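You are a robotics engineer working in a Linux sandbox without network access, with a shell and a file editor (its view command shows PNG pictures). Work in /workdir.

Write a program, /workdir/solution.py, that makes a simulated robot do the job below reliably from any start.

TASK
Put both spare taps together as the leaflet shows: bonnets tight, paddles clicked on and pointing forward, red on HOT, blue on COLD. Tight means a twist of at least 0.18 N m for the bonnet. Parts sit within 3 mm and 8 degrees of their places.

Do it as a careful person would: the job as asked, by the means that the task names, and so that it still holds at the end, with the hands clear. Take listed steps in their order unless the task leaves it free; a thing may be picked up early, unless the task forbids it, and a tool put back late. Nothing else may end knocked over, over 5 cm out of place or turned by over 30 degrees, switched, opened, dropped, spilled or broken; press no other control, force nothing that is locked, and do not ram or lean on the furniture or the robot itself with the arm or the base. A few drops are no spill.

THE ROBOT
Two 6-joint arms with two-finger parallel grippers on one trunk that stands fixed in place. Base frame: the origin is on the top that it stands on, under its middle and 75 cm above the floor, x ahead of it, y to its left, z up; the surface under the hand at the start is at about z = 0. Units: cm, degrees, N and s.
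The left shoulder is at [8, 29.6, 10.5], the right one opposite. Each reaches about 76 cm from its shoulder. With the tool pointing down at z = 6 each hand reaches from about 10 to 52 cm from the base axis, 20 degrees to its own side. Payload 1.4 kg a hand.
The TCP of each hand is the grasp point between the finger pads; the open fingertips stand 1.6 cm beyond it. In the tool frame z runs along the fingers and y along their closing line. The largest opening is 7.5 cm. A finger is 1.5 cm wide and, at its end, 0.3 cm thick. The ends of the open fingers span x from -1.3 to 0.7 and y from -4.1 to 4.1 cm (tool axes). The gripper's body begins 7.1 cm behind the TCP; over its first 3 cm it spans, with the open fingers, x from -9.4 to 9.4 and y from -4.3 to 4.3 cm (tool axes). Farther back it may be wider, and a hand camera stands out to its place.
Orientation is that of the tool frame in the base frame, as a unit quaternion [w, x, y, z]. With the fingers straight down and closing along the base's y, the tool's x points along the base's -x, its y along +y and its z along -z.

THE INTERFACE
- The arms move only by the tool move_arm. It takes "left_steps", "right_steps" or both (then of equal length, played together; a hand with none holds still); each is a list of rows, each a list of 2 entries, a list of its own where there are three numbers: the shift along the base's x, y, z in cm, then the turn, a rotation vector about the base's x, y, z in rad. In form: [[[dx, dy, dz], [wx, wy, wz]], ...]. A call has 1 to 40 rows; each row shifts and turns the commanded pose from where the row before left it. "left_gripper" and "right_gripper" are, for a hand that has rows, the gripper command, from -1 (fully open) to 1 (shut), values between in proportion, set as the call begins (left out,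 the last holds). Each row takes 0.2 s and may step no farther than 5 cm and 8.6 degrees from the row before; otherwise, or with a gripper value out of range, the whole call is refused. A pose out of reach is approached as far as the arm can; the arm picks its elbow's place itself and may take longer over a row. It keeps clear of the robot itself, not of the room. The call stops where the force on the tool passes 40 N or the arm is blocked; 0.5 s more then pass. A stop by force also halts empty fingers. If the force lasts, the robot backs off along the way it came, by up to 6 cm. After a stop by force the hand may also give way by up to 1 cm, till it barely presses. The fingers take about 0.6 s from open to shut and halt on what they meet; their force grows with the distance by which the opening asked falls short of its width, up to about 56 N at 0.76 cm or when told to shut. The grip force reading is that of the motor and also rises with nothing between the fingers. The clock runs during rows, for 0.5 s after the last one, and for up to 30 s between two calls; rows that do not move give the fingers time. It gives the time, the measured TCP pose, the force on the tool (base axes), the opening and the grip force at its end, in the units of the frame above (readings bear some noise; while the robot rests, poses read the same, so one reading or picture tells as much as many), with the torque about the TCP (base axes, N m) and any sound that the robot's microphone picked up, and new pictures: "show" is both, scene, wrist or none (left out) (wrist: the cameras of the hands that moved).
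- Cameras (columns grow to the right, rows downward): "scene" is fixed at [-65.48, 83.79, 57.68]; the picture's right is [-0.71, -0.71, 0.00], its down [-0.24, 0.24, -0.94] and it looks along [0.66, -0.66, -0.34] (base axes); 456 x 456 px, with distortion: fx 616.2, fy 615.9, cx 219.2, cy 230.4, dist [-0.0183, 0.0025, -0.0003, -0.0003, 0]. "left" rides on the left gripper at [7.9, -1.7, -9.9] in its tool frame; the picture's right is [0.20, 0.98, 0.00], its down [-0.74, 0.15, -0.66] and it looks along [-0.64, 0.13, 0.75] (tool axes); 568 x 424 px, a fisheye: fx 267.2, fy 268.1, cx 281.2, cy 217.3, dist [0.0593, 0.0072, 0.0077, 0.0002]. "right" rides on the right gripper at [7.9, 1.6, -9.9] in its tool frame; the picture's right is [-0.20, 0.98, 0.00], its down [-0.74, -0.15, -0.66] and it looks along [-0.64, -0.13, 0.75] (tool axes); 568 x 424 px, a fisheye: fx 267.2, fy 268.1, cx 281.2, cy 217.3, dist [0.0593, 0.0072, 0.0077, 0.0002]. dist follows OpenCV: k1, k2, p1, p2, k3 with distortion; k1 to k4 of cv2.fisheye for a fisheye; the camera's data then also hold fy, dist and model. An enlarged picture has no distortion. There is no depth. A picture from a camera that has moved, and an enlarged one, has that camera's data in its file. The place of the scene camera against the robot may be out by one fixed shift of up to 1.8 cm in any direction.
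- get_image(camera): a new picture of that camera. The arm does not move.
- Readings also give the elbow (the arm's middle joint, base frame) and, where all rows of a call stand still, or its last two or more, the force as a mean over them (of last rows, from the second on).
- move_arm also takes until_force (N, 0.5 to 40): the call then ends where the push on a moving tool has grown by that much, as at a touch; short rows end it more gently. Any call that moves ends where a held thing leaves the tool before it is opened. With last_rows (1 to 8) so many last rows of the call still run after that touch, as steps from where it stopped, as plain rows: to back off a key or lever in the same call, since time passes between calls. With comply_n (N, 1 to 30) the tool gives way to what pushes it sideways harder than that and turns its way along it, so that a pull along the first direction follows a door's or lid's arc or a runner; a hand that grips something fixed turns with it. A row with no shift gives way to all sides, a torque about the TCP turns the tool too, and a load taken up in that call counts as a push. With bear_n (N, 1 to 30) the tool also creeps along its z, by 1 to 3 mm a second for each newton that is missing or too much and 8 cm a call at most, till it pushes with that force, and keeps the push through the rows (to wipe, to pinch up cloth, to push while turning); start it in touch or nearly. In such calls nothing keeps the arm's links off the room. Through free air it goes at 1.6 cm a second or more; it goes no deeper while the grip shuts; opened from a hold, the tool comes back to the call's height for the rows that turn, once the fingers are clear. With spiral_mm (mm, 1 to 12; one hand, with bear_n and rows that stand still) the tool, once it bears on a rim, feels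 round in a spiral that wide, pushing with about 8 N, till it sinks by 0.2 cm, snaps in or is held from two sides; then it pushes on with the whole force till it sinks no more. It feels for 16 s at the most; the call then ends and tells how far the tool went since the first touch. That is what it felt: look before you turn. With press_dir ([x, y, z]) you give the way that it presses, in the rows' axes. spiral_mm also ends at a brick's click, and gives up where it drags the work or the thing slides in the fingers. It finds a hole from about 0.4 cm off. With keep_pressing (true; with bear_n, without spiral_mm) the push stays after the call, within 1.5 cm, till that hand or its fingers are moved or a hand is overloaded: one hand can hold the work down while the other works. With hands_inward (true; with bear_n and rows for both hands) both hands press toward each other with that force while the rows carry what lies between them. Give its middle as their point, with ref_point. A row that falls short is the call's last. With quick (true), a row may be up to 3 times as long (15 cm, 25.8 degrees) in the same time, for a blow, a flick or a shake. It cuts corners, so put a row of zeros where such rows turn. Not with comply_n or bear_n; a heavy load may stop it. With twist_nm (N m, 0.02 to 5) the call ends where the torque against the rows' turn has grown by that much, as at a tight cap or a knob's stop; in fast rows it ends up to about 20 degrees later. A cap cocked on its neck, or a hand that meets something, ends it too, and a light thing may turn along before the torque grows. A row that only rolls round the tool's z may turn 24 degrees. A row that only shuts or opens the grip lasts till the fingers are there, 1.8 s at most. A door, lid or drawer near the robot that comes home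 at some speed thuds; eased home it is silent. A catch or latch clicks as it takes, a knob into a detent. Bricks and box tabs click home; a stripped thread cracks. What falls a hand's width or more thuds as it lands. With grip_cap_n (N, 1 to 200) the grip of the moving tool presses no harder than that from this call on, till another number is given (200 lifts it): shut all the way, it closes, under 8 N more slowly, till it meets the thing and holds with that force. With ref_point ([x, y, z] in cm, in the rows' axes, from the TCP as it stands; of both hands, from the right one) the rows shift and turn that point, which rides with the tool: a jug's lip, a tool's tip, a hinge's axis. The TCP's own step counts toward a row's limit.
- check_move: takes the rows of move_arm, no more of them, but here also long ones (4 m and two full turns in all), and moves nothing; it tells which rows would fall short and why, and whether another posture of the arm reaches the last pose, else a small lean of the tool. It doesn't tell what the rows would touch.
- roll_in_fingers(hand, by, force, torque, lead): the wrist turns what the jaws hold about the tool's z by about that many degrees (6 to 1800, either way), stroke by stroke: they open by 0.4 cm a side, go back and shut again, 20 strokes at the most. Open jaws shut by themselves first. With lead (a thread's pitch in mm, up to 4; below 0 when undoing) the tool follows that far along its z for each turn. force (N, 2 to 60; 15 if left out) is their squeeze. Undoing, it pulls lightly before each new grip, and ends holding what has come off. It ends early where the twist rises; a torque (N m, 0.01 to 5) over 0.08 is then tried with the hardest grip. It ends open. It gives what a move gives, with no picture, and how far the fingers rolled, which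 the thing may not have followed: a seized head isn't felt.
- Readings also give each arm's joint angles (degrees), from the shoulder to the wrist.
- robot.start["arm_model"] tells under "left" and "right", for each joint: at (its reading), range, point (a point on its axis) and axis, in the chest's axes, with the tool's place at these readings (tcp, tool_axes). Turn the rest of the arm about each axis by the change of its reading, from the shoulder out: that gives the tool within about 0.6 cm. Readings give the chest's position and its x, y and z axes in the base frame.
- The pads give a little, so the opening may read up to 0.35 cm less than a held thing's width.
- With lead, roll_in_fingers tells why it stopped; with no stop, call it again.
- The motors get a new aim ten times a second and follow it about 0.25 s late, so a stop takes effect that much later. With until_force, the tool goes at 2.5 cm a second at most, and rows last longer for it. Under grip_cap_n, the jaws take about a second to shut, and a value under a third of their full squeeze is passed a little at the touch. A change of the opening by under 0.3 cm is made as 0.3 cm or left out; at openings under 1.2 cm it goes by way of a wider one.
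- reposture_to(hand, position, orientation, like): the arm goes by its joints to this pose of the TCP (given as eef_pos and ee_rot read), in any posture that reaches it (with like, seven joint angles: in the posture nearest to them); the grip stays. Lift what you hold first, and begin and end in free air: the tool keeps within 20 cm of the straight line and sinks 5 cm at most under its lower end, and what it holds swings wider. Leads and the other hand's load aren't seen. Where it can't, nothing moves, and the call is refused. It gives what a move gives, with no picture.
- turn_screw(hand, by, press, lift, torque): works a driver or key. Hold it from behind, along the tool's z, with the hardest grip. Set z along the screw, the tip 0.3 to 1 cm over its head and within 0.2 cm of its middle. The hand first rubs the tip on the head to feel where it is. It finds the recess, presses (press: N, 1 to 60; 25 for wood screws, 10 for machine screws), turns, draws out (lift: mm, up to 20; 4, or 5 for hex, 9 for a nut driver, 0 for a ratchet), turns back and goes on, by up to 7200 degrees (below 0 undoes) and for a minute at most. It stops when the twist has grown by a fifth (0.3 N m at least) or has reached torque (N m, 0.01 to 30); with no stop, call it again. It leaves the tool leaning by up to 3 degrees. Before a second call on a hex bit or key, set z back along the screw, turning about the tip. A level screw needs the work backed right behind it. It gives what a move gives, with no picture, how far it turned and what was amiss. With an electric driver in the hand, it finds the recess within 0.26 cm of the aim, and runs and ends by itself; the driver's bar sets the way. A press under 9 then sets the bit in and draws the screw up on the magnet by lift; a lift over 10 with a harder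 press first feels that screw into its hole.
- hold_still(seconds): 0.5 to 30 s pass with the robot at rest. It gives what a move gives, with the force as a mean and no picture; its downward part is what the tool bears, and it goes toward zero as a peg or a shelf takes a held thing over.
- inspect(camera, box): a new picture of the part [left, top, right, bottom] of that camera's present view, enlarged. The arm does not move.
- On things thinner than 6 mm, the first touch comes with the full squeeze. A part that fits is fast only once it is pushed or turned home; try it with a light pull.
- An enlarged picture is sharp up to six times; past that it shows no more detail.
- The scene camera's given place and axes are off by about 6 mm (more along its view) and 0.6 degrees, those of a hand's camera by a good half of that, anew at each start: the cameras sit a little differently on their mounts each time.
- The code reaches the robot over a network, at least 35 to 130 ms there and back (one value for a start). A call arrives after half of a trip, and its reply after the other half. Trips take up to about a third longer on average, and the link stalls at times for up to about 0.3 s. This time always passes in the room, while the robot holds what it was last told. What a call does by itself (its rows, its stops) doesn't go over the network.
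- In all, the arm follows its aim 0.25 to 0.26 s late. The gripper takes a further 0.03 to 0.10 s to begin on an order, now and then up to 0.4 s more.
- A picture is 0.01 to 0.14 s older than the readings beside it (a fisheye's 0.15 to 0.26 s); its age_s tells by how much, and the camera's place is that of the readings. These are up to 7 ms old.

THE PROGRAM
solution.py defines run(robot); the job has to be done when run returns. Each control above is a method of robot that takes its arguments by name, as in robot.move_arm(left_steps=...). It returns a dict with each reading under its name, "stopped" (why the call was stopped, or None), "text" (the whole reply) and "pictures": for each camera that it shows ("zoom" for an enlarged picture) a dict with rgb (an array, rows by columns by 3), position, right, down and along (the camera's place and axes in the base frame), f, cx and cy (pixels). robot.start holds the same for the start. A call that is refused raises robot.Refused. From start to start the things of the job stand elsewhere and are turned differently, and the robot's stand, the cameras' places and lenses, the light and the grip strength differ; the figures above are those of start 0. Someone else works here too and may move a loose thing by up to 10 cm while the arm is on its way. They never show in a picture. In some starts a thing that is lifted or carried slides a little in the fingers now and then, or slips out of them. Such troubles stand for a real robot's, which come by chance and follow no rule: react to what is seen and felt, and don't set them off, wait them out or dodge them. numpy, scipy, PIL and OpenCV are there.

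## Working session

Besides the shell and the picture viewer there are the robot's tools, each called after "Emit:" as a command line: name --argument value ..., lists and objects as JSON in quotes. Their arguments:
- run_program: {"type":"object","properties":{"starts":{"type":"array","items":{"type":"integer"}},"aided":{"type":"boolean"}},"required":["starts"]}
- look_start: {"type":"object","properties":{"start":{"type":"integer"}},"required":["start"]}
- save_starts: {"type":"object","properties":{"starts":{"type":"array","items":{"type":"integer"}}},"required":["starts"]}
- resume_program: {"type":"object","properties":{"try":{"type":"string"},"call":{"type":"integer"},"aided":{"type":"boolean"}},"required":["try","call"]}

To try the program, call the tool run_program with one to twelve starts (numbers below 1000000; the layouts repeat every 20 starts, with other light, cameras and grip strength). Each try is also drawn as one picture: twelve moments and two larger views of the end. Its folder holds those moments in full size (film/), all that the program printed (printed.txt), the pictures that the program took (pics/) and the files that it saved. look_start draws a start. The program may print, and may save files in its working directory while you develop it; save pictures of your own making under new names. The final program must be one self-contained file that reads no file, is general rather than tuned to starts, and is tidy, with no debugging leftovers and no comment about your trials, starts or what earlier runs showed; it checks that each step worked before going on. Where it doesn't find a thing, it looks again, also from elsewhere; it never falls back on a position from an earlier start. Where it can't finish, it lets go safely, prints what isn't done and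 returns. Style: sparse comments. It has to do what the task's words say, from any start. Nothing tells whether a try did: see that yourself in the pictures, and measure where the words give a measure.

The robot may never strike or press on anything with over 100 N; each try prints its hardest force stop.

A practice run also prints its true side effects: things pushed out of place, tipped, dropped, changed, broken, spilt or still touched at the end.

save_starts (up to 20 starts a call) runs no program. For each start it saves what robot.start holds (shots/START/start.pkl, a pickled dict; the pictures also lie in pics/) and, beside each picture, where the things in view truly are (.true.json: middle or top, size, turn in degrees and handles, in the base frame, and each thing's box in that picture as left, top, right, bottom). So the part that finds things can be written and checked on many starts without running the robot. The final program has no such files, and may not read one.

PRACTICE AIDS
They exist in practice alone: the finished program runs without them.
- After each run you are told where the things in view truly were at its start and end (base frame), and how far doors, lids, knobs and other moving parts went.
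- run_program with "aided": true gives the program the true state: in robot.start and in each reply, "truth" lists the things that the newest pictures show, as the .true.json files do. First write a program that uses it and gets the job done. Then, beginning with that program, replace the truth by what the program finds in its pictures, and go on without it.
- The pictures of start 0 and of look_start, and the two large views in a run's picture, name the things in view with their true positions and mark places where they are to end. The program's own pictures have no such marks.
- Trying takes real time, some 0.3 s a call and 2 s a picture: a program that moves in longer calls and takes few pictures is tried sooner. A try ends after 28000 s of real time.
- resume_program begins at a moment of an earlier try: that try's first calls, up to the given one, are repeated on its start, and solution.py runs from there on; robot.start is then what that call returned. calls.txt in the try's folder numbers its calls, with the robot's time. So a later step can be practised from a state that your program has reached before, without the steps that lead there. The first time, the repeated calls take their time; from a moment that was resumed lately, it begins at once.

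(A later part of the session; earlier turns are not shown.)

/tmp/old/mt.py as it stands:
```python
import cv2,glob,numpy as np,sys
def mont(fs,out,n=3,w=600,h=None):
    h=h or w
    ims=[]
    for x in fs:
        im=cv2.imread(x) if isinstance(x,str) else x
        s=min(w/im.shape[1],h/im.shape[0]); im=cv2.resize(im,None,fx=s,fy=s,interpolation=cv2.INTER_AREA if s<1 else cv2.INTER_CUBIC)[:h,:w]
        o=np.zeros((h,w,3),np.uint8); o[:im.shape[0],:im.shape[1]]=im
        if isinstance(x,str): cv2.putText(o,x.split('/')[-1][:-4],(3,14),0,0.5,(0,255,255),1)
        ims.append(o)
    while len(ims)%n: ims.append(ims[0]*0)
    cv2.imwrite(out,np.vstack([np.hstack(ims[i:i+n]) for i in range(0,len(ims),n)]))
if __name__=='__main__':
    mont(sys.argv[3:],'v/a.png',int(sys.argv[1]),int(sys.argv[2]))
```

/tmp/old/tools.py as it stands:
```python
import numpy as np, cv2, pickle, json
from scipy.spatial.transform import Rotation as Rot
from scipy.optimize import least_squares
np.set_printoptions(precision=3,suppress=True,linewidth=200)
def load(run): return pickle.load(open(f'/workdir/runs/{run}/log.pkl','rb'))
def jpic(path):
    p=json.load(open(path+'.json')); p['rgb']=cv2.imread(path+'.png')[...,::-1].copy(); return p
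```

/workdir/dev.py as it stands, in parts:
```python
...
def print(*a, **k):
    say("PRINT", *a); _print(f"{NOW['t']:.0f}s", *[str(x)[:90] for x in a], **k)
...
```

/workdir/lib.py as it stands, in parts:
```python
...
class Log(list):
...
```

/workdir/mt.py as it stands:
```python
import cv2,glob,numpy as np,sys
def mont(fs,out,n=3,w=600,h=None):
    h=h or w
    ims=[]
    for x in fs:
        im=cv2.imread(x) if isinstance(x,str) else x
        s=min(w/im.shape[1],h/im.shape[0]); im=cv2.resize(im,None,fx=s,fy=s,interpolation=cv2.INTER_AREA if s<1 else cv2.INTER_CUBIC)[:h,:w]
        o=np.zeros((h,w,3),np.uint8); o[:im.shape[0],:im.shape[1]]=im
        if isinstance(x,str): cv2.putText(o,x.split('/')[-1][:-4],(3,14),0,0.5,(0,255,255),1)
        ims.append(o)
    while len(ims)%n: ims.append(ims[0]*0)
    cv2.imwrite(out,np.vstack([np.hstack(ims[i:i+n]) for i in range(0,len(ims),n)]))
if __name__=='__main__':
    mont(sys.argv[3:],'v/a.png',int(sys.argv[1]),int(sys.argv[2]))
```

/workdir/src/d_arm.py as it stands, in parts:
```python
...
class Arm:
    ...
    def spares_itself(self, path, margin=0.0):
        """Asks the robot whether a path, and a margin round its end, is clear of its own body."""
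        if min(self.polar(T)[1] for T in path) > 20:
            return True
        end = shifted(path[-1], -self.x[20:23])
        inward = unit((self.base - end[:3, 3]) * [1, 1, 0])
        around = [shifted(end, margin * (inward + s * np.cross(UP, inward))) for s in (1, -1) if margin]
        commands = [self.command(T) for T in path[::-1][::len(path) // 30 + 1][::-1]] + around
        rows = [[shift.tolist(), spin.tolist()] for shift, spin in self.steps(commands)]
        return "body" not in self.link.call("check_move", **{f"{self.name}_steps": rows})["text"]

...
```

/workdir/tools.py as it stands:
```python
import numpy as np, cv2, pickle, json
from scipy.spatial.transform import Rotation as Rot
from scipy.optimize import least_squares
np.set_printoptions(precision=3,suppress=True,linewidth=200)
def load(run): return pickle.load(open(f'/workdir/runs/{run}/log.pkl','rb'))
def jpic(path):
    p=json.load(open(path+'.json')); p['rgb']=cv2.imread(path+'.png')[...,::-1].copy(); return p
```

```bash
cd /workdir; cat > t90.py <<'EOF'
from lib import *
import sys
L=Log(sys.argv[1]); lo,hi=map(int,sys.argv[2:4])
for i in range(lo,hi):
    n,k,r=L[i]
    if n=='check_move':
        rows=[v for kk,v in k.items() if kk.endswith('_steps')][0]
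        print(i,list(k)[0][:5],len(rows),r['text'][:260].replace('\n',' '))
EOF
n=$(grep -m1 "no way found" runs/035_start379/trace.txt | sed 's/^\[\([0-9]*\) .*/\1/'); echo $n; timeout 200 python3 t90.py 035_start379 $((n-32)) $((n+1)); ls runs/035_start379/ck*.pkl | tr '\n' ' '
```

```text
505
473 left_ 4 left hand would fall short: row 1, 2, 3, 4 (row 1: the arm would meet the robot's body; short by 5.1 cm and 12.0 degrees; no clear posture reaches the last pose from here; it does with the tool turned by [-12.0, 28.0, 0.0] degrees about the base axes)
474 left_ 4 left hand would fall short: row 2, 3, 4 (row 2: the arm would meet the robot's body; short by 4.3 cm and 0.0 degrees; no clear posture reaches the last pose from here; it does with the tool turned by [18.0, 24.0, 0.0] degrees about the base axes)
475 left_ 4 left hand would fall short: row 2, 3, 4 (row 2: the arm would meet the robot's body; short by 0.6 cm and 0.0 degrees; no clear posture reaches the last pose from here; it does with the tool turned by [2.0, 14.0, 4.0] degrees about the base axes)
476 left_ 4 left hand would fall short: row 1, 2, 3, 4 (row 1: the arm would meet the robot's body; short by 2.7 cm and 18.0 degrees; no clear posture reaches the last pose from here; it does with the tool turned by [3.0, 29.0, -8.0] degrees about the base axes)
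477 left_ 4 left hand would fall short: row 1, 2, 3, 4 (row 1: the arm would meet the robot's body; short by 4.6 cm and 11.0 degrees; no clear posture reaches the last pose from here; it does with the tool turned by [-12.0, 27.0, -6.0] degrees about the base axes)
478 left_ 4 left hand would fall short: row 1, 2, 3, 4 (row 1: the arm would meet the robot's body; short by 5.2 cm and 13.0 degrees; no clear posture reaches the last pose from here; it does with the tool turned by [-12.0, 27.0, 5.0] degrees about the base axes)
479 left_ 4 left hand would fall short: row 2, 3, 4 (row 2: the arm would meet the robot's body; short by 3.1 cm and 0.0 degrees; no clear posture reaches the last pose from here)
480 left_ 4 left hand would fall short: row 1, 2, 3, 4 (row 1: the arm would meet the robot's body; short by 0.5 cm and 4.0 degrees; no clear posture reaches the last pose from here; it does with the tool turned by [9.0, 12.0, -4.0] degrees about the base axes)
481 left_ 4 left hand would fall short: row 3, 4 (row 3: the arm would meet the robot's body; short by 1.5 cm and 5.0 degrees; no clear posture reaches the last pose from here; it does with the tool turned by [1.0, 13.0, 8.0] degrees about the base axes)
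482 left_ 4 left hand would fall short: row 1, 2, 3, 4 (row 1: the arm would meet the robot's body; short by 3.8 cm and 24.0 degrees; no clear posture reaches the last pose from here; it does with the tool turned by [3.0, 26.0, -15.0] degrees about the base axes)
483 left_ 4 left hand would fall short: row 2, 3, 4 (row 2: the arm would meet the robot's body; short by 3.5 cm and 0.0 degrees; no clear posture reaches the last pose from here)
484 left_ 4 left hand would fall short: row 1, 2, 3, 4 (row 1: the arm would meet the robot's body; short by 4.6 cm and 8.0 degrees; no clear posture reaches the last pose from here; it does with the tool turned by [9.0, 12.0, 4.0] degrees about the base axes)
485 left_ 4 left hand would fall short: row 1, 2, 3, 4 (row 1: the arm would meet the robot's body; short by 5.6 cm and 17.0 degrees; no clear posture reaches the last pose from here; it does with the tool turned by [3.0, 30.0, 0.0] degrees about the base axes)
486 right 4 every row is in reach
487 left_ 4 left hand would fall short: row 2, 3, 4 (row 2: the arm would meet the robot's body; short by 4.6 cm and 0.0 degrees; no clear posture reaches the last pose from here; it does with the tool turned by [11.0, 28.0, 0.0] degrees about the base axes)
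488 left_ 4 left hand would fall short: row 2, 3, 4 (row 2: the arm would meet the robot's body; short by 2.4 cm and 0.0 degrees; no clear posture reaches the last pose from here; it does with the tool turned by [11.0, 27.0, 8.0] degrees about the base axes)
489 left_ 4 left hand would fall short: row 1, 2, 3, 4 (row 1: the arm would meet the robot's body; short by 3.3 cm and 23.0 degrees; no clear posture reaches the last pose from here; it does with the tool turned by [11.0, 27.0, -8.0] degrees about the base axes)
490 left_ 4 left hand would fall short: row 2, 3, 4 (row 2: the arm would meet the robot's body; short by 3.2 cm and 0.0 degrees; no clear posture reaches the last pose from here; it does with the tool turned by [9.0, 24.0, 15.0] degrees about the base axes)
491 left_ 4 left hand would fall short: row 1, 2, 3, 4 (row 1: the arm would meet the robot's body; short by 4.0 cm and 28.0 degrees; no clear posture reaches the last pose from here; it does with the tool turned by [10.0, 24.0, -15.0] degrees about the base axes)
492 left_ 4 left hand would fall short: row 2, 3, 4 (row 2: the arm would meet the robot's body; short by 3.7 cm and 0.0 degrees; no clear posture reaches the last pose from here; it does with the tool turned by [2.0, 15.0, 0.0] degrees about the base axes)
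493 left_ 4 left hand would fall short: row 1, 2, 3, 4 (row 1: the arm would meet the robot's body; short by 5.1 cm and 12.0 degrees; no clear posture reaches the last pose from here; it does with the tool turned by [-12.0, 28.0, 0.0] degrees about the base axes)
494 left_ 4 left hand would fall short: row 2, 3, 4 (row 2: the arm would meet the robot's body; short by 4.3 cm and 0.0 degrees; no clear posture reaches the last pose from here; it does with the tool turned by [18.0, 24.0, 0.0] degrees about the base axes)
495 left_ 4 left hand would fall short: row 2, 3, 4 (row 2: the arm would meet the robot's body; short by 0.6 cm and 0.0 degrees; no clear posture reaches the last pose from here; it does with the tool turned by [2.0, 14.0, 4.0] degrees about the base axes)
496 left_ 4 left hand would fall short: row 1, 2, 3, 4 (row 1: the arm would meet the robot's body; short by 2.7 cm and 18.0 degrees; no clear posture reaches the last pose from here; it does with the tool turned by [3.0, 29.0, -8.0] degrees about the base axes)
497 left_ 4 left hand would fall short: row 1, 2, 3, 4 (row 1: the arm would meet the robot's body; short by 4.6 cm and 11.0 degrees; no clear posture reaches the last pose from here; it does with the tool turned by [-12.0, 27.0, -6.0] degrees about the base axes)
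498 left_ 4 left hand would fall short: row 1, 2, 3, 4 (row 1: the arm would meet the robot's body; short by 5.2 cm and 13.0 degrees; no clear posture reaches the last pose from here; it does with the tool turned by [-12.0, 27.0, 5.0] degrees about the base axes)
499 left_ 4 left hand would fall short: row 2, 3, 4 (row 2: the arm would meet the robot's body; short by 3.1 cm and 0.0 degrees; no clear posture reaches the last pose from here)
500 left_ 4 left hand would fall short: row 1, 2, 3, 4 (row 1: the arm would meet the robot's body; short by 0.5 cm and 4.0 degrees; no clear posture reaches the last pose from here; it does with the tool turned by [9.0, 12.0, -4.0] degrees about the base axes)
501 left_ 4 left hand would fall short: row 3, 4 (row 3: the arm would meet the robot's body; short by 1.5 cm and 5.0 degrees; no clear posture reaches the last pose from here; it does with the tool turned by [1.0, 13.0, 8.0] degrees about the base axes)
502 left_ 4 left hand would fall short: row 1, 2, 3, 4 (row 1: the arm would meet the robot's body; short by 3.8 cm and 24.0 degrees; no clear posture reaches the last pose from here; it does with the tool turned by [3.0, 26.0, -15.0] degrees about the base axes)
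503 left_ 4 left hand would fall short: row 2, 3, 4 (row 2: the arm would meet the robot's body; short by 3.5 cm and 0.0 degrees; no clear posture reaches the last pose from here)
504 left_ 4 left hand would fall short: row 1, 2, 3, 4 (row 1: the arm would meet the robot's body; short by 4.6 cm and 8.0 degrees; no clear posture reaches the last pose from here; it does with the tool turned by [9.0, 12.0, 4.0] degrees about the base axes)
505 left_ 4 left hand would fall short: row 1, 2, 3, 4 (row 1: the arm would meet the robot's body; short by 5.6 cm and 17.0 degrees; no clear posture reaches the last pose from here; it does with the tool turned by [3.0, 30.0, 0.0] degrees about the base axes)
runs/035_start379/ck0.pkl runs/035_start379/ck114.pkl runs/035_start379/ck1337.pkl runs/035_start379/ck141.pkl runs/035_start379/ck170.pkl runs/035_start379/ck213.pkl runs/035_start379/ck246.pkl runs/035_start379/ck25.pkl runs/035_start379/ck269.pkl runs/035_start379/ck319.pkl runs/035_start379/ck347.pkl runs/035_start379/ck399.pkl runs/035_start379/ck447.pkl runs/035_start379/ck52.pkl runs/035_start379/ck77.pkl 
```

```bash
cd /workdir && ls && wc -l src/*.py && cat src/g_plan.py
```

```text
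base0.py
build.py
calls.py
crop.py
dev.py
ed.py
exp
fake.py
lay.py
lib.py
mf.py
mt.py
o1.txt
o2.txt
old
ov.py
pics
runs
sh.py
shots
shz.py
solution.py
src
start0
stem.pkl
survey.py
sv.pkl
svl.py
t10.py
t11.py
t12.py
t13.py
t14.py
t15.py
t16.py
t17.py
t18.py
t19.py
t20.py
t21.py
t22.py
t23.py
t24.py
t25.py
t26.py
t27.py
t28.py
t29.py
t3.py
t30.py
t31.py
t32.py
t33.py
t34.py
t35.py
t36.py
t37.py
t37c.py
t38.py
t38c.py
t39.py
t4.py
t40.py
t41.py
t42.py
t43.py
t44.py
t45.py
t46.py
t47.py
t48.py
t49.py
t5.py
t50.py
t51.py
t52.py
t53.py
t54.py
t55.py
t56.py
t57.py
t58.py
t59.py
t6.py
t60.py
t61.py
t62.py
t63.py
t64.py
t65.py
t66.py
t67.py
t68.py
t69.py
t7.py
t70.py
t71.py
t72.py
t73.py
t8.py
t80.py
t81.py
t82.py
t83.py
t84.py
t85.py
t86.py
t87.py
t88.py
t89.py
t9.py
t90.py
tools.py
v
   149 src/a_geom.py
   170 src/b_shapes.py
   221 src/c_vision.py
   370 src/d_arm.py
   207 src/e_scene.py
   234 src/f_find.py
   257 src/g_plan.py
   513 src/h_job.py
  2121 total

# ---------------------------------------------------------------- planning

RELAY = 1.0
PITCHES = np.array([0, 15, -15, 30, -31, 46]) * DEG
SKEWS = np.array([0, 15, -15, 30, -30, 75, -75, 90]) * DEG
FINGERTIP = np.array([(0.68, 0, 1.55), (-0.58, 0, 1.55)])
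# A pose G of an arm with a part held in it: to pick that up, to fit it on a tap, or to put it down.
Step = collections.namedtuple("Step", "cost arm G held tap source", defaults=(None, None))


class Router:
    """Finds clear paths."""

    def __init__(self, scene):
        self.scene = scene

    def route(self, arm, goal, opening):
        """A clear path to a pose, as low as the things on the way allow."""
        start, points, fingers = arm.pose, self.scene.obstacles(), finger_sweep(0.0, round(opening, 1))
        load, hang = [], 1.7
        if arm.held:
            load, hang = arm.held.solids, max(hang, apply(arm.held.T, arm.held.kind.skin)[:, 2].max())
        ends = [self.scene.room(arm, T, points, fingers, load) for T in (start, goal)]
        ways = self.ways(arm, start, goal)
        for margin, way, level in itertools.product((1.0, 0.3), ways, (6.3, 9, 12.3)):
            near = way is ways[0] and norm(goal[:2, 3] - start[:2, 3]) < 2.5
            path = self.lifted(arm, way, 0.0 if near else level + hang)
            needed = [min(margin, *(end - 0.1 + 0.15 * margin * norm(T[:2, 3] - E[:2, 3]) for end, E in zip(ends, (start, goal))))
                      for T in path]
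            if path and all(self.scene.room(arm, T, points, fingers, load) >= n for T, n in zip(path, needed)):
                if arm.spares_itself(path):
                    return path
        raise Trouble(f"the {arm.name} arm finds no clear way")

    def ways(self, arm, start, goal):
        """The arc between two poses, the same bowed in and out, and a way with the hand drawn in for the swing."""
        arc = [start] + arm.arc(start, goal)
        bulge = np.sin(np.linspace(0, np.pi, len(arc))) ** 2
        bowed = [[arm.unpolar(arm.polar(T) - b * np.r_[0, tuck, 0, 0, 0, lean * DEG, 0]) for T, b in zip(arc, bulge)]
                 for tuck, lean in ((6, 8), (-5, 0))]
        stops = [start, *(arm.unpolar(np.r_[c[0], 19, c[2:4], 0, 0, 0]) for c in map(arm.polar, (start, goal))), goal]
        return [arc, *bowed, sum(map(arm.arc, stops, stops[1:]), [start])]

    def lifted(self, arm, way, z):
        """A way raised toward a height, as far as the arm reaches."""
        path = []
        for T in way:
            T = self.scene.above(arm, T, z - T[2, 3])
            T = next((U for U in (shifted(T, -d * UP) for d in (0, 0.4, 1, 2)) if arm.reaches(U, DEG)), None)
            if T is None:
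                return []
            path.append(T)
        return between(way[0], path[0]) + path[1:] + between(path[-1], way[-1])

    def lookout(self, arm, point, roll=0.0):
        """A pose from which the hand's camera sees a point clear of the fingers."""
        yaw, points = heading(point - arm.base) + roll, self.scene.obstacles()
        for pitch, z in itertools.product(np.array([0, 12, 24, 36]) * DEG, (16, 14)):
            R = tool_turn(yaw, pitch)
            lens = R @ arm.drawn_mount[:3, 3]
            reach = (z + lens[2]) * np.tan(pitch + 20 * DEG)
            c = arm.polar(pose(R, np.r_[point[:2] - reach * np.array([np.cos(yaw), np.sin(yaw)]) - lens[:2], z]))
            T = arm.unpolar(np.r_[c[0], max(c[1], 20.5), c[2:]])
            if c[1] < 31 and arm.reaches(T) and self.scene.room(arm, T, points, finger_sweep(0.0, 7.5)) > 1:
                return T
        return None


def holds(thing, yaws, skews):
    """The ways to hold a resting part: tool poses, each with the part in the tool's axes and a cost."""
    kind, T = thing.kind, thing.T
    lean = angle(T[:3, 2], UP)
    standing = np.sin(lean) < 0.5
    if not kind.round:
        level = T[:3, :3] @ turn([0, 0 if lean < 1 else -kind.leans[1], 0])
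        frames = [(T, level @ turn(np.pi * UP), 0.0), (T, level, 1.5)]
        skews = [skew for skew in skews if abs(skew) < 1]
    elif standing:
        frames = [(pose(turn(yaw * UP) @ turn([0, np.pi * (lean > 1), 0]), T[:3, 3]), turn(yaw * UP), 0.0) for yaw in yaws]
        skews = [0]
    else:
        ends = [(T[:3, 2], T[:3, 3])] + [(-T[:3, 2], apply(T, kind.height * UP))] * kind.shape.wiry
        frames = []
        for (axis, foot), s in itertools.product(ends, (1, -1)):
            level = turn(heading(s * axis) * UP)
            frames.append((pose(level @ turn([0, s * angle(axis, UP), 0]), foot), level, 0.0))
    for (T, level, cost), pitch, skew in itertools.product(frames, PITCHES, skews):
        R = level @ tool_turn(skew, pitch)
        anchor = (0.5 * np.sin(pitch) * standing - 0.25 * (cost > 0), 0, 1.15)
        grip = kind.middle[2] if abs(skew) > 1 else kind.grips[int(lean > 0.8)]
        G = pose(R, apply(T, grip * UP) - R @ anchor)
        yield G, Thing(kind, inv(G) @ T), cost + abs(pitch) / (20 * DEG) + 2 * (skew != 0)


def askew(held):
    """Whether a part lies across the fingers, so that it can only be put down again."""
    return abs(held.T[1, 2 * held.kind.round]) > 0.2


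def simplest(steps):
    """The best of the Steps that steps(relays) gives, with no more relays than it takes to get an easy one."""
    found = []
    for relays in range(4):
        found += filter(None, steps(relays))
        if found and (relays or min(step.cost for step in found) < 5):
            return min(found, key=lambda step: step.cost)
    raise Trouble("no way found to get the part onto a tap")


class Plan:
    """Finds how a part gets onto one of some taps, by way of as few places to put it down as possible."""

    def __init__(self, scene, arms, kind, taps, source=None, setbacks=0):
        self.scene, self.arms, self.kind, self.taps, self.source = scene, arms, kind, taps, source
        self.least = 0.0 if setbacks < 4 else -0.15
        self.whim, self.dice = min(0.6 * setbacks, 2.0), np.random.default_rng(setbacks)
        self.points = scene.obstacles(skip=source)
        self.blocks = scene.blocks()
        self.fingers = finger_sweep(kind.width, kind.gape)
        self.known = {}

    def remembered(self, find, arm, thing, relays):
        key = (find.__name__, arm, relays, *np.round(thing.T[:3].ravel() * 12))
            self.known[key] = find(arm, thing, relays)

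    def strain(self, arm, G):
        """How far a pose lies from the arm's comfort; infinite out of reach. After setbacks, chance varies the choice."""
        p = G[:3, 3] - arm.base
        radius, roll = np.hypot(*p[:2]), abs(wrap(yaw_of(G) - heading(p)))
        if radius > 56 or not arm.reaches(G):
            return np.inf
        stretch = max(radius - 32, 20 - radius, 0) / 8
        return 0.5 * roll + 3 * max(roll - 100 * DEG, 0) + stretch + self.whim * self.dice.random()

    def tip_height(self, G):
        tips = apply(G, np.vstack([FINGERTIP + [0, y * self.kind.gape / 2, 0] for y in (1, -1)]))
        return (tips[:, 2] - self.scene.floor(tips)).min()

    def off_floor(self, G):
        return shifted(G, np.clip(0.15 - self.tip_height(G), 0, 0.55) * UP)

    def squeeze(self, arm, G, rise=LOW_HOVER):
        """How tight the straight way down to a pose is; infinite where it is barred or out of reach."""
        room = self.tip_height(G) + 0.6
        if room < 0.66 or not arm.reaches(shifted(G, rise * UP)):
            return np.inf
        for up in (0, rise / 2, rise):
            room = min(room, self.scene.room(arm, shifted(G, up * UP), self.points, self.fingers))
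            if room < self.least:
                return np.inf
        return 5 * max(0.65 - room, 0)

    def cheapest(self, options, price, more=0.05):
        """The best Step that price makes of the options. Each begins with its cost so far; more is sure to be added."""
        best = None
        for cost, *option in sorted(options, key=lambda option: option[0]):
            if cost >= (best.cost - more if best else np.inf):
                break
            step = price(cost, *option)
            if step and step.cost < (best.cost if best else np.inf):
                if self.spared(step):
                    best = step
        return best

    def spared(self, step):
        return step.arm.spares_itself([self.scene.above(step.arm, step.G), step.G][step.tap is not None:], 0.7)

    def pickup(self, arm, thing, relays):
        """The best grasp of a resting part, with one arm or (None) either."""
        def price(cost, arm, G, held):
            width = self.kind.gape - 0.6 if askew(held) else self.kind.width + 0.05
            own = clearance(apply(held.T, self.kind.skin), finger_sweep(width, self.kind.gape))
            if own < -0.04 or not (relays or self.remembered(self.onward, arm, held, 0)):
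                return None
            part, G = G @ held.T, self.off_floor(G)
            held = Thing(self.kind, inv(G) @ part)
            cost += self.squeeze(arm, G)
            onward = cost < np.inf and self.remembered(self.onward, arm, held, relays)
            if not onward:
                return None
            eyes = [apply(G, arm.drawn_mount[:3, 3]) + up * UP for up in (0, HOVER)]
            unseen = sum(hidden(thing.middle[None], eye, self.blocks, 0.6)[0] for eye in eyes)
            return Step(cost + onward.cost + 3 * unseen, arm, G, held, source=thing)

        options, skews = [], SKEWS if relays and thing is self.source else [0]
        for hand in [arm] if arm else self.arms:
            yaws = heading(thing.middle - hand.base) + np.arange(-120, 121, 15) * DEG
            options += [(cost + self.strain(hand, G), hand, G, held) for G, held, cost in holds(thing, yaws, skews)]
        return self.cheapest(options, price, 0.3 + (RELAY + 2) * relays)

    def onward(self, arm, held, relays):
        return self.putdown(arm, held, relays) if relays else self.fitting(arm, held)

    def fitting(self, arm, held):
        """The best pose that holds a part over a tap, at the height where it is let go."""
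        def price(cost, G, name):
            cost += self.squeeze(arm, shifted(G, 0.5 * UP), kind.entry + 0.2 - kind.release)
            return Step(cost, arm, G, held, name)

        # A stem that has lain cannot be stood up on the board, so it goes in with the hand tipped far over.
        kind, options = self.kind, []
        pitch = np.arctan2(-held.T[0, 2], -held.T[2, 2]) / DEG
        if askew(held) or not (-62 if kind.shape is STEM else -22) < pitch < 22:
            return None
        for name in self.taps:
            seat = self.scene.seat(kind, name, kind.release)
            yaws = heading(seat[:3, 3] - arm.base) + np.pi + np.arange(-120, 121, 15) * DEG if kind.round else [0]
            for G in (seat @ pose(turn(yaw * UP)) @ inv(held.T) for yaw in yaws):
                options.append((1.6 * self.strain(arm, G) + 3 * (pitch < -22), G, name))
        return self.cheapest(options, price)

    def spots(self):
        """Free places on the board, the roomiest first."""
        x, y = np.meshgrid(np.arange(-10, 9, 1.0), np.arange(-26, 26.1, 1.0))
        keep = ((x > -9) | (np.abs(y) > 7)) & (np.maximum(np.abs(x) + 2, np.abs(y) - 3) > 7)
        spots = apply(self.scene.board, np.c_[x[keep], y[keep], np.full(keep.sum(), BOARD_TOP)])
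        room = cKDTree(self.points[self.points[:, 2] > 0.6, :2]).query(spots[:, :2])[0] - self.kind.radius
        chosen = []
        for i in np.argsort(-room):
            if room[i] > 1.0 and min(norm(spots[i] - arm.base) for arm in self.arms) > 22 and all(norm(spots[i] - spot) > 3.9 for spot, _ in chosen):
                chosen.append((spots[i], 0.3 * max(3.5 - room[i], 0)))
        return chosen

    def rests(self, arm, held):
        """The ways to put a held part down: a cost, the tool's pose, and the part as it will rest."""
        kind = self.kind
        for lean in {*kind.leans, *(-kind.leans * kind.round)}:
            posture = turn([0, lean, 0])
            R = posture @ held.T[:3, :3].T
            pitch = pitch_of(pose(R))
            short = np.clip(pitch, PITCHES.min(), PITCHES.max() + 3 * DEG) - pitch
            tipped = R @ turn([0, -short, 0]) @ held.T[:3, :3]
            # A paddle stood on the tip of its blade falls right side up.
            topple = 88 * DEG if not kind.round and lean == 0 and tipped[2, 0] < 0 else kind.topple
            if abs(short) > topple or abs(R[2, 1]) > 0.2:
                continue
            for (spot, cost), yaw in itertools.product(self.spots, np.arange(0, 360, 30) * DEG):
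                spin = turn(yaw * UP)
                G = kind.resting(spin @ tipped, spot) @ inv(held.T)
                plain = kind.round and abs(np.sin(lean)) < 0.1
                rest = Thing(kind, kind.resting(posture if plain else spin @ posture, spot))
                reach = min(norm(spot - self.scene.tap(name)[:3, 3]) for name in self.taps)
                yield cost + self.strain(arm, G) + reach / 25 + abs(short) / topple + (abs(lean) > 0.1), G, rest

    def putdown(self, arm, held, relays):
        """A good place to put a held part down, from which it gets on with one relay less (any place, at -1)."""
        def price(cost, G, rest):
            G = self.off_floor(G)
            cost += RELAY + self.squeeze(arm, G)
            onward = cost < np.inf and (relays < 0 or self.remembered(self.pickup, None, rest, relays - 1))
            return onward and Step(cost + getattr(onward, "cost", 0), arm, G, held)

        return self.cheapest(self.rests(arm, held), price, RELAY + 1.0)
```

```bash
cd /workdir && cat t90.py && cat exp/f2.py && cat lib.py | head -80
```

```text
from lib import *
import sys
L=Log(sys.argv[1]); lo,hi=map(int,sys.argv[2:4])
for i in range(lo,hi):
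    n,k,r=L[i]
    if n=='check_move':
        rows=[v for kk,v in k.items() if kk.endswith('_steps')][0]
        print(i,list(k)[0][:5],len(rows),r['text'][:260].replace('\n',' '))
def run(robot):
    job = resume(robot, "/workdir/runs/025_start270/ck324.pkl"); job.link.last.update({k: v for k, v in robot.start.items() if k != "pictures"})
    NOW["calls"] = 340
    job.scene.things = [t for t in job.scene.things if t.kind.name != "bonnet"]
    job.lost = job.arms[0].pose[:3, 3]; job.arms[0].shut = False
    job.assemble(); job.insist(job.leave); print(job.undone())
from tools import *
import glob
for f in sorted(glob.glob('/workdir/src/[a-z]_*.py')): exec(compile(open(f).read(),f,'exec'))
from mt import mont
def overlay(v,items,k=1,gam=.7):
    im=(255*(v.rgb[...,::-1]/255.)**gam).astype(np.uint8)
    im=cv2.resize(im,None,fx=k,fy=k,interpolation=cv2.INTER_CUBIC) if k!=1 else im.copy()
    for it in items:
        shape,T=it[:2]; _,uv,n=v.outline(shape,T,*it[2:])
        for p in uv: cv2.circle(im,tuple(np.round(((p+.5)*k-.5)*16).astype(int)),12,(0,255,255),-1,cv2.LINE_AA,4)
    return im
class FakeRobot:
    def __init__(s,start): s.start=start
class Log(list):
    def __init__(s,run):
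        d=glob.glob(f'/workdir/runs/{run}*')[0] if not run.startswith('/') else run
        s.dir=d; super().__init__(pickle.load(open(d+'/log.pkl','rb')))
    def pic(s,i,key=None):
        ps=s[i][2]['pictures']; p=dict(ps[key] if key else list(ps.values())[0])
        if 'at' in p:
            with open(s.dir+'/blob.bin','rb') as f: f.seek(p['at'][0]); p['png']=np.frombuffer(f.read(p['at'][1]),np.uint8)
        if 'rgb' not in p: p['rgb']=cv2.imdecode(p['png'],1)
        return p
    def view(s,i):
        m=s[i][2]['view']; v=View(s.pic(i),m['T'].copy(),placed(m['tool'],hand_solids(m['opening']))); v.tool=m['tool']; v.meta=m; v.index=i; return v
    def views(s): return [i for i,e in enumerate(s) if 'view' in e[2]]
    def notes(s,tag=None): return [(i,e[1]) for i,e in enumerate(s) if e[0]=='note' and (tag is None or e[1]['tag']==tag)]
    def start(s):
        r=dict(s[0][2]); r['pictures']={k:s.pic(0,k) for k in r['pictures']}; return r
def bgr(v,gam=.7): return (255*(v.rgb[...,::-1]/255.)**gam).astype(np.uint8)
def tag(im,t):
    im=np.ascontiguousarray(im); cv2.putText(im,str(t),(4,20),0,.7,(0,255,255),2); return im
def truths(L,upto=None):
    out={}
    for e in L[:upto]:
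        t=e[2].get('truth') or []
        if isinstance(t,dict): t=sum((v['things'] if isinstance(v,dict) else v for v in t.values()),[])
        for th in t:
            l=out.setdefault(th['name'],[])
            if not any(norm(np.array(o['centre'])-th['centre'])<1 for o in l): l.append(th)
    return out
class Replay:
    class Refused(Exception): pass
    def __init__(s,L): s.L=L; s.i=0; s.start=L.start()
    def __getattr__(s,name):
        def call(**k):
            s.i+=1
            while s.L[s.i][0] in ('note',): s.i+=1
            assert s.L[s.i][0]==name,(s.i,name,s.L[s.i][0])
            r=dict(s.L[s.i][2]); r['pictures']={key:s.L.pic(s.i,key) for key in r['pictures']}; return r
        return call
class _Cal:
    def __init__(s,p): s.place=p
    board=Calibration.board
def scene_of(st):
    sc=Scene(_Cal(st['place'])); sc.holder_on_board=st['hob']; sc.fitted={n:[KINDS[k] for k in l] for n,l in st['fitted'].items()}
    for p in st['things']:
        t=Thing(KINDS[p[0]],p[1],p[2],p[3]); t.trust,t.misses=p[4:]; sc.things.append(t)
    return sc
```

```bash
cd /workdir && cat src/d_arm.py
```

```text
# ---------------------------------------------------------------- arms

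JOINTS = [0, 1, 3, 4, 5, 6]
UPPER, FORE, WRIST, STRAIGHT = 26.41, 25.22, (-4.4, 0, -16.63), 13.74 * DEG
# An arm's unknowns: joint offsets, their slopes, sag at shoulder and elbow, the camera's mount,
# a shift in the base's axes, one in the tool's, and a nudge of the tool that holds only near one posture.
ARM_DOUBT = np.r_[np.full(6, 2.0 * DEG), np.full(6, 0.007), 0.1 * DEG, 0.3 * DEG,
                  0.4, 0.4, 0.6, np.full(3, 0.4 * DEG), np.full(3, 3.0), 0.2, 0.05, 0.05,
                  np.full(3, 0.1), np.full(3, 0.3 * DEG)]
MOUNT, LOCAL = np.s_[14:20], np.s_[26:32]


def tool_turn(yaw, pitch=0.0):
    """Fingers down, their backs toward yaw; a positive pitch lowers the camera's side."""
    return turn(yaw * UP) @ turn([0, -pitch, 0]) @ DOWN


def yaw_of(T):
    return wrap(heading(T[:3, 1]) - np.pi / 2)


def pitch_of(T):
    fingers = T[:3, 2] @ tool_turn(yaw_of(T))
    return np.arctan2(-fingers[0], fingers[2])


class Arm:
    """One arm: its joint model, corrected by the unknowns x, and its moves in true coordinates."""

    def __init__(self, link, name):
        self.link, self.name, self.side = link, name, SIDE[name]
        model, chest = link.last["arm_model"][name], np.array(link.last["chest position"])
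        self.at = np.array(model["at"])[JOINTS] * DEG
        self.range = np.array(model["range"])[JOINTS] * DEG
        self.points = np.array(model["point"])[JOINTS] + chest
        self.axes = unit(np.array(model["axis"])[JOINTS])
        self.tool = pose(turn(rotvec(np.array(model["tool_axes"]).T)), model["tcp"] + chest)
        self.base = self.points[0] * [1, 1, 0]
        along = unit([-0.6435, 0.1315 * self.side, 0.754])
        down = unit(np.cross(along, [0.2003 * self.side, 0.9797, 0]))
        self.drawn_mount = pose(np.array([np.cross(down, along), down, along]).T, (7.9, -1.645 * self.side, -9.95))
        self.lens = link.last["pictures"][name]
        self.x = np.zeros(len(ARM_DOUBT))
        self.x[13] = 0.3 * DEG
        self.wrist_stop = self.range[3, 1]
        self.held = None  # a Thing, in the tool's axes
        self.shut = False

    def chain(self, q):
        T, axes, points = np.eye(4), [], []
        for a, p, d in zip(self.axes, self.points, q - self.at):
            axes.append(T[:3, :3] @ a)
            points.append(T[:3, :3] @ p + T[:3, 3])
            R = turn(a * d)
            T = T @ pose(R, p - R @ p)
        return T @ self.tool, np.array(axes), np.array(points)

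    def true_joints(self, q, x):
        T, axes, points = self.chain(q)
        masses = np.array([1.2, 1.0, 0.5, 0.8])
        middles = np.array([points[1:3].mean(0), points[2:4].mean(0), points[4], apply(T, (0, 0, -10))])
        load = [masses[j - 1:] @ np.cross(middles[j - 1:] - points[j], -0.0981 * UP) @ axes[j] for j in (1, 2)]
        sag = np.r_[0, x[12] * (load[0] - 5), x[13] * (load[1] - 4.5), 0, 0, 0]
        return q + x[:6] + x[6:12] * (q - [0.5, 0.2, 1.6, 1.2, 1.57, 0.3]) + sag

    def true_pose(self, q, read, x=None):
        x = self.x if x is None else x
        T = self.chain(self.true_joints(q, x))[0] @ inv(self.chain(q)[0]) @ read
        return nudged(shifted(T, x[20:23] + T[:3, :3] @ x[23:26]), x[LOCAL])

    def mount(self, x=None):
        return nudged(self.drawn_mount, (self.x if x is None else x)[MOUNT])

    def angles(self, T):
        """The joint angles of the drawn arm for a pose; beyond its reach, the elbow is straight."""
        wrist = apply(T, WRIST) - self.base
        swing = heading(wrist)
        R = turn(-swing * UP) @ T[:3, :3]
        pitch, aside = np.arctan2(-R[0, 2], -R[2, 2]), np.arcsin(np.clip(R[1, 2], -1, 1))
        roll = heading((turn([0, pitch, 0]) @ turn([aside, 0, 0])).T @ -R[:, 0])
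        r = np.hypot(*wrist[:2]) + 7.4 * np.sin(pitch) - 2.0
        z = wrist[2] + 7.4 * np.cos(pitch) - self.points[1, 2]
        bend = (r * r + z * z - UPPER ** 2 - FORE ** 2) / (2 * UPPER * FORE)
        elbow = np.arccos(np.clip(bend, -1, 1))
        shoulder = np.arctan2(r, z) - np.arctan2(FORE * np.sin(elbow), UPPER + FORE * np.cos(elbow))
        elbow += STRAIGHT
        return np.array([-self.side * swing, shoulder, elbow, pitch - shoulder - elbow + np.pi,
                         np.pi / 2 + self.side * aside, self.side * roll])

    def within(self, q, margin):
        return bool(np.all((q > self.range[:, 0] + margin) & (q < self.range[:, 1] - margin)))

    def reaches(self, T, margin=2.5 * DEG):
        """Whether the joints keep off their ends at a pose, both as they truly stand and as they read."""
        q = self.angles(shifted(T, -self.x[20:23]))
        read = q - self.x[:6]
        return (q[2] > STRAIGHT + 14 * DEG and read[3] < self.wrist_stop - margin
                and self.within(q, margin) and self.within(read, margin))

    def solve(self, T):
        """The joint readings at which the tool truly stands at T."""
        T = nudged(T, -self.x[LOCAL])
        wanted = self.angles(shifted(T, -self.x[20:23] - T[:3, :3] @ self.x[23:26]))
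        q = wanted - self.x[:6]
        for _ in range(3):
            q = q + wanted - self.angles(self.chain(self.true_joints(q, self.x))[0])
        if wanted[2] < STRAIGHT + 3 * DEG or not self.within(q, -DEG):
            raise Trouble(f"the {self.name} arm cannot reach {np.round(T[:3, 3], 1)}")
        return q

    def reading(self, key):
        return self.link.last[f"{self.name}_{key}"]

    @property
    def joints(self):
        return np.array(self.reading("joint angles"))[JOINTS] * DEG

    @property
    def read_pose(self):
        return pose(Rotation.from_quat(np.roll(self.reading("ee_rot"), -1)).as_matrix(), self.reading("eef_pos"))

    @property
    def pose(self):
        return self.true_pose(self.joints, self.read_pose)

    @property
    def opening(self):
        return self.reading("opening")

    def command(self, T):
        """The pose to ask for so that the tool truly stands at T."""
        return self.chain(self.solve(T))[0]

    def steps(self, commands):
        pairs = zip([self.read_pose] + commands, commands)
        return [(b[:3, 3] - a[:3, 3], rotvec(b[:3, :3] @ a[:3, :3].T)) for a, b in pairs]

    def rows(self, path):
        rows = []
        for shift, spin in self.steps([self.command(T) for T in path]):
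            n = int(max(norm(shift) / 4.5, norm(spin) / (8.3 * DEG))) + 1
            rows += [[(shift / n).tolist(), (spin / n).tolist()]] * n
        return rows

    def spares_itself(self, path, margin=0.0):
        """Asks the robot whether a path, and a margin round its end, is clear of its own body."""
        if min(self.polar(T)[1] for T in path) > 20:
            return True
        end = shifted(path[-1], -self.x[20:23])
        inward = unit((self.base - end[:3, 3]) * [1, 1, 0])
        around = [shifted(end, margin * (inward + s * np.cross(UP, inward))) for s in (1, -1) if margin]
        commands = [self.command(T) for T in path[::-1][::len(path) // 30 + 1][::-1]] + around
        rows = [[shift.tolist(), spin.tolist()] for shift, spin in self.steps(commands)]
        return "body" not in self.link.call("check_move", **{f"{self.name}_steps": rows})["text"]

    def play(self, rows, opening=None, rest=0, **options):
        rows = rows + [[[0, 0, 0], [0, 0, 0]]] * rest
        if opening is not None:
            self.shut = opening == 0
            options[f"{self.name}_gripper"] = float(np.clip(1 - opening / 3.75, -1, 1))
        for i in range(0, len(rows), 40):
            reply = self.link.call("move_arm", **{f"{self.name}_steps": rows[i:i + 40]}, **options)
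            if reply["stopped"] or "out of reach" in reply["text"]:
                break
        return reply

    def line(self, goal):
        return between(self.pose, goal)

    def polar(self, T):
        """A pose as swing, radius and height about the arm's base, yaw against the swing, and lean."""
        p = T[:3, 3] - self.base
        lean = rotvec(T[:3, :3] @ tool_turn(yaw_of(T)).T) @ turn(yaw_of(T) * UP)
        return np.r_[heading(p), np.hypot(*p[:2]), p[2], wrap(yaw_of(T) - heading(p)), lean]

    def unpolar(self, c):
        R = turn((c[0] + c[3]) * UP) @ turn(c[4:]) @ DOWN
        return pose(R, self.base + [c[1] * np.cos(c[0]), c[1] * np.sin(c[0]), c[2]])

    def arc(self, start, goal):
        a, b = self.polar(start), self.polar(goal)
        d = b - a
        span = np.hypot(norm(d[1:3]), d[0] * max(a[1], b[1]))
        n = int(max(span / 2.2, (abs(d[0] + d[3]) + norm(d[4:])) / (5.2 * DEG))) + 1
        return [self.unpolar(a + d * t * t * (3 - 2 * t)) for t in np.arange(1, n + 1) / n]

    def move(self, path, rest=1, **options):
        reply = self.play(self.rows(path), rest=rest, **options)
        if reply["stopped"]:
            if "asked" not in reply["stopped"]:
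                raise Trouble(reply["stopped"].split(";")[0])
        elif "bear_n" not in options:
            if "joint 4 at its end" in reply["text"]:
                self.ease_wrist(self.range[3, 1])
            elif "out of reach" not in reply["text"]:
                self.ease_wrist(self.solve(path[-1])[3])
            if norm(self.pose[:3, 3] - path[-1][:3, 3]) > 2.0:
                raise Trouble(f"the {self.name} arm fell short")
        return reply

    def ease_wrist(self, asked):
        """If the wrist has met its stop short of the angle asked, notes where and takes the excess back."""
        q = self.joints
        if 77 * DEG < q[3] < asked - 2 * DEG:
            self.wrist_stop = q[3] + DEG
            q[3] -= asked - q[3]
            self.play(self.rows([self.true_pose(q, self.chain(q)[0])]))

    def settle(self, goal, within=0.07):
        """Steps toward a pose till the fingertips rest there."""
        for _ in range(2):
            miss = gap(goal, self.pose)
            if norm(miss[:2]) < within and abs(miss[2]) < 2 * within and norm(miss[3:]) < 0.8 * DEG:
                break
            self.move(self.line(goal))

    def lower(self, path, force=4, enough=0.45):
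        """Follows a path downward till something lastingly resists. Gives the height left to go."""
        for attempt in range(3):
            z = self.pose[2, 3]
            reply = self.move([T for T in path[:-1] if T[2, 3] < z] + path[-1:], rest=0, until_force=force)
            left = self.pose[2, 3] - path[-1][2, 3]
            if not reply["stopped"] or left < enough or (attempt and z - self.pose[2, 3] < 0.15):
                break
        return left

    def close(self, force):
        self.play([], opening=0, rest=8, grip_cap_n=force)

    def open(self, opening):
        self.play([], opening=opening, rest=4)
        self.held = None

    def grips(self, kind):
        return 0.62 * kind.width - 0.1 < self.opening < kind.gape - 0.5

    def view(self, picture):
        return View(picture, self.pose @ self.mount(), placed(self.pose, hand_solids(self.opening)))

    @property
    def load(self):
        return placed(self.pose, self.held.solids) if self.held else []

    def look(self):
        return self.view(self.link.call("get_image", camera=self.name)["pictures"][self.name])

    def enlarge(self, frame):
        return self.view(self.link.call("inspect", camera=self.name, box=frame)["pictures"]["zoom"])

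    def zoom(self, point, radius):
        """An enlarged view of what lies within a radius of a point."""
        wide = self.view(self.lens)
        half = min(max(44.0, radius * wide.scale(point)), 110.0)
        u, v = np.clip(wide.project(point), half, wide.size - half)
        return self.enlarge([int(u - half), int(v - half), int(u + half), int(v + half)])

    def eye_load(self):
        return self.zoom(apply(self.pose, self.held.middle), self.held.kind.radius + 0.9)


class Link:
    """The robot with its latest readings."""

    def __init__(self, robot):
        self.robot, self.last = robot, dict(robot.start)
        self.snapped = False  # whether a paddle has been heard to snap on and not to pop off again

    def call(self, name, **arguments):
        try:
            reply = getattr(self.robot, name)(**arguments)
        except self.robot.Refused as refusal:
            raise Trouble(f"{name} was refused: {refusal}") from None
        if name != "check_move":
            self.last.update(reply)
        heard = str(reply.get("heard"))
        if "snap" in heard or "pop" in heard:
            self.snapped = "pop" not in heard
        return reply


class Calibration:
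    """A Kalman filter over both arms' unknowns and the board's place (x, y, yaw)."""

    def __init__(self, arms):
        self.arms = arms
        self.place = np.zeros(3)
        self.P = np.diag(np.r_[ARM_DOUBT, ARM_DOUBT, 3.0, 3.0, 0.2] ** 2)
        for arm in arms:
            self.trust_fingertips(arm)

    @property
    def board(self):
        return pose(turn(self.place[2] * UP), (*self.place[:2], 0))

    def fix_board(self):
        """From now on the board stays where it is reckoned to be, and the arms' unknowns take up the rest."""
        self.P = self.P - self.P[:, -3:] @ np.linalg.solve(self.P[-3:, -3:], self.P[-3:])

    def forget_nudge(self, arm):
        local = self.span(arm)[LOCAL]
        arm.x[LOCAL] = self.P[local] = self.P[:, local] = 0
        self.P[local, local] = ARM_DOUBT[LOCAL] ** 2

    def span(self, arm):
        n = len(ARM_DOUBT)
        return np.r_[np.arange(n) + n * self.arms.index(arm), np.arange(3) + 2 * n]

    def linearize(self, arm, model):
        x = np.r_[arm.x, self.place]
        T = model(x)
        H = np.zeros((6, len(self.P)))
        H[:, self.span(arm)] = np.array([gap(T, model(x + d * 1e-5)) for d in np.eye(len(x))]).T / 1e-5
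        return T, H

    def update(self, H, miss, info, slack=(0,) * 6):
        info = np.linalg.solve(np.eye(6) + info * np.square(slack), info)
        gain = self.P @ H.T @ np.linalg.solve(np.eye(6) + info @ H @ self.P @ H.T, info)
        step = gain @ miss
        self.P = self.P - gain @ H @ self.P
        self.P = (self.P + self.P.T) / 2
        for arm in self.arms:
            arm.x = arm.x + step[self.span(arm)[:-3]]
        self.place = self.place + step[-3:]

    def trust_fingertips(self, arm):
        """In the middle of an arm's reach its fingertips lie near where they are read."""
        q = arm.solve(arm.unpolar(np.r_[-arm.side * 15 * DEG, 25, 5, 0, 0, 0, 0]))
        read = arm.chain(q)[0]
        T, H = self.linearize(arm, lambda x: arm.true_pose(q, read, x[:-3]))
        self.update(H, gap(T, read), np.diag([8.0, 8.0, 8.0, 0, 0, 0]))

    def see_fingers(self, arm, views):
        """Finds the camera's mount from the outline of the open fingers."""
        _, H = self.linearize(arm, lambda x: inv(arm.mount(x[:-3])))
        shape, T = finger_outline(arm.opening), np.eye(4)
        for view in views:
            view.T, view.blocks = arm.mount(), []
        wide, *close = views
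        tries = [shifted(T, d * unit(-wide.eye)) for d in (-0.8, -0.4, 0, 0.4, 0.8)]
        (shift, _), T = max(((wide.slide(shape, t, 24), t) for t in tries), key=lambda pair: pair[0][1])
        aim = wide.ray(wide.project(T[:3, 3]) + shift)
        T = pose(p=wide.eye + aim * norm(T[:3, 3] - wide.eye))
        spread = ARM_DOUBT[MOUNT] * [2, 2, 2, 1, 1, 1]
        T, info = fit([wide], shape, T, spread, (8, 5, 3, 2), prior=np.eye(4))
        if close:
            T, info = fit(close, shape, T, spread, (12, 8, 5, 4), prior=np.eye(4))
        support = min(view.support(shape, T, sigma=1.5) for view in close or [wide])
        if support > 0.4:
            self.update(H, gap(np.eye(4), T), info, np.r_[np.full(3, 0.01), np.full(3, 0.3 * DEG)])
        return support

    def see_board(self, arm, view, shape, blocks=(), guess=None):
        """Fits the board's landmarks in a wide view and learns from them. Tells whether they fitted."""
        q, read = arm.joints, arm.read_pose

        def model(x):
            board = pose(turn(x[-1] * UP), (x[-3], x[-2], 0))
            return inv(arm.true_pose(q, read, x[:-3]) @ arm.mount(x[:-3])) @ board

        expected, H = self.linearize(arm, model)
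        expected = view.T @ expected
        start = expected if guess is None else guess
        T, info = fit([view], shape, start, 4 * H @ self.P @ H.T, (12, 10, 8, 6, 4, 3, 2, 2), blocks, expected)
        agreement = view.agreement(shape, T, blocks)
        if len(agreement) < 25 or agreement.mean() < 0.55:
            return False
        self.update(H, gap(expected, T), info)
        view.T = arm.pose @ arm.mount()
        return True
```

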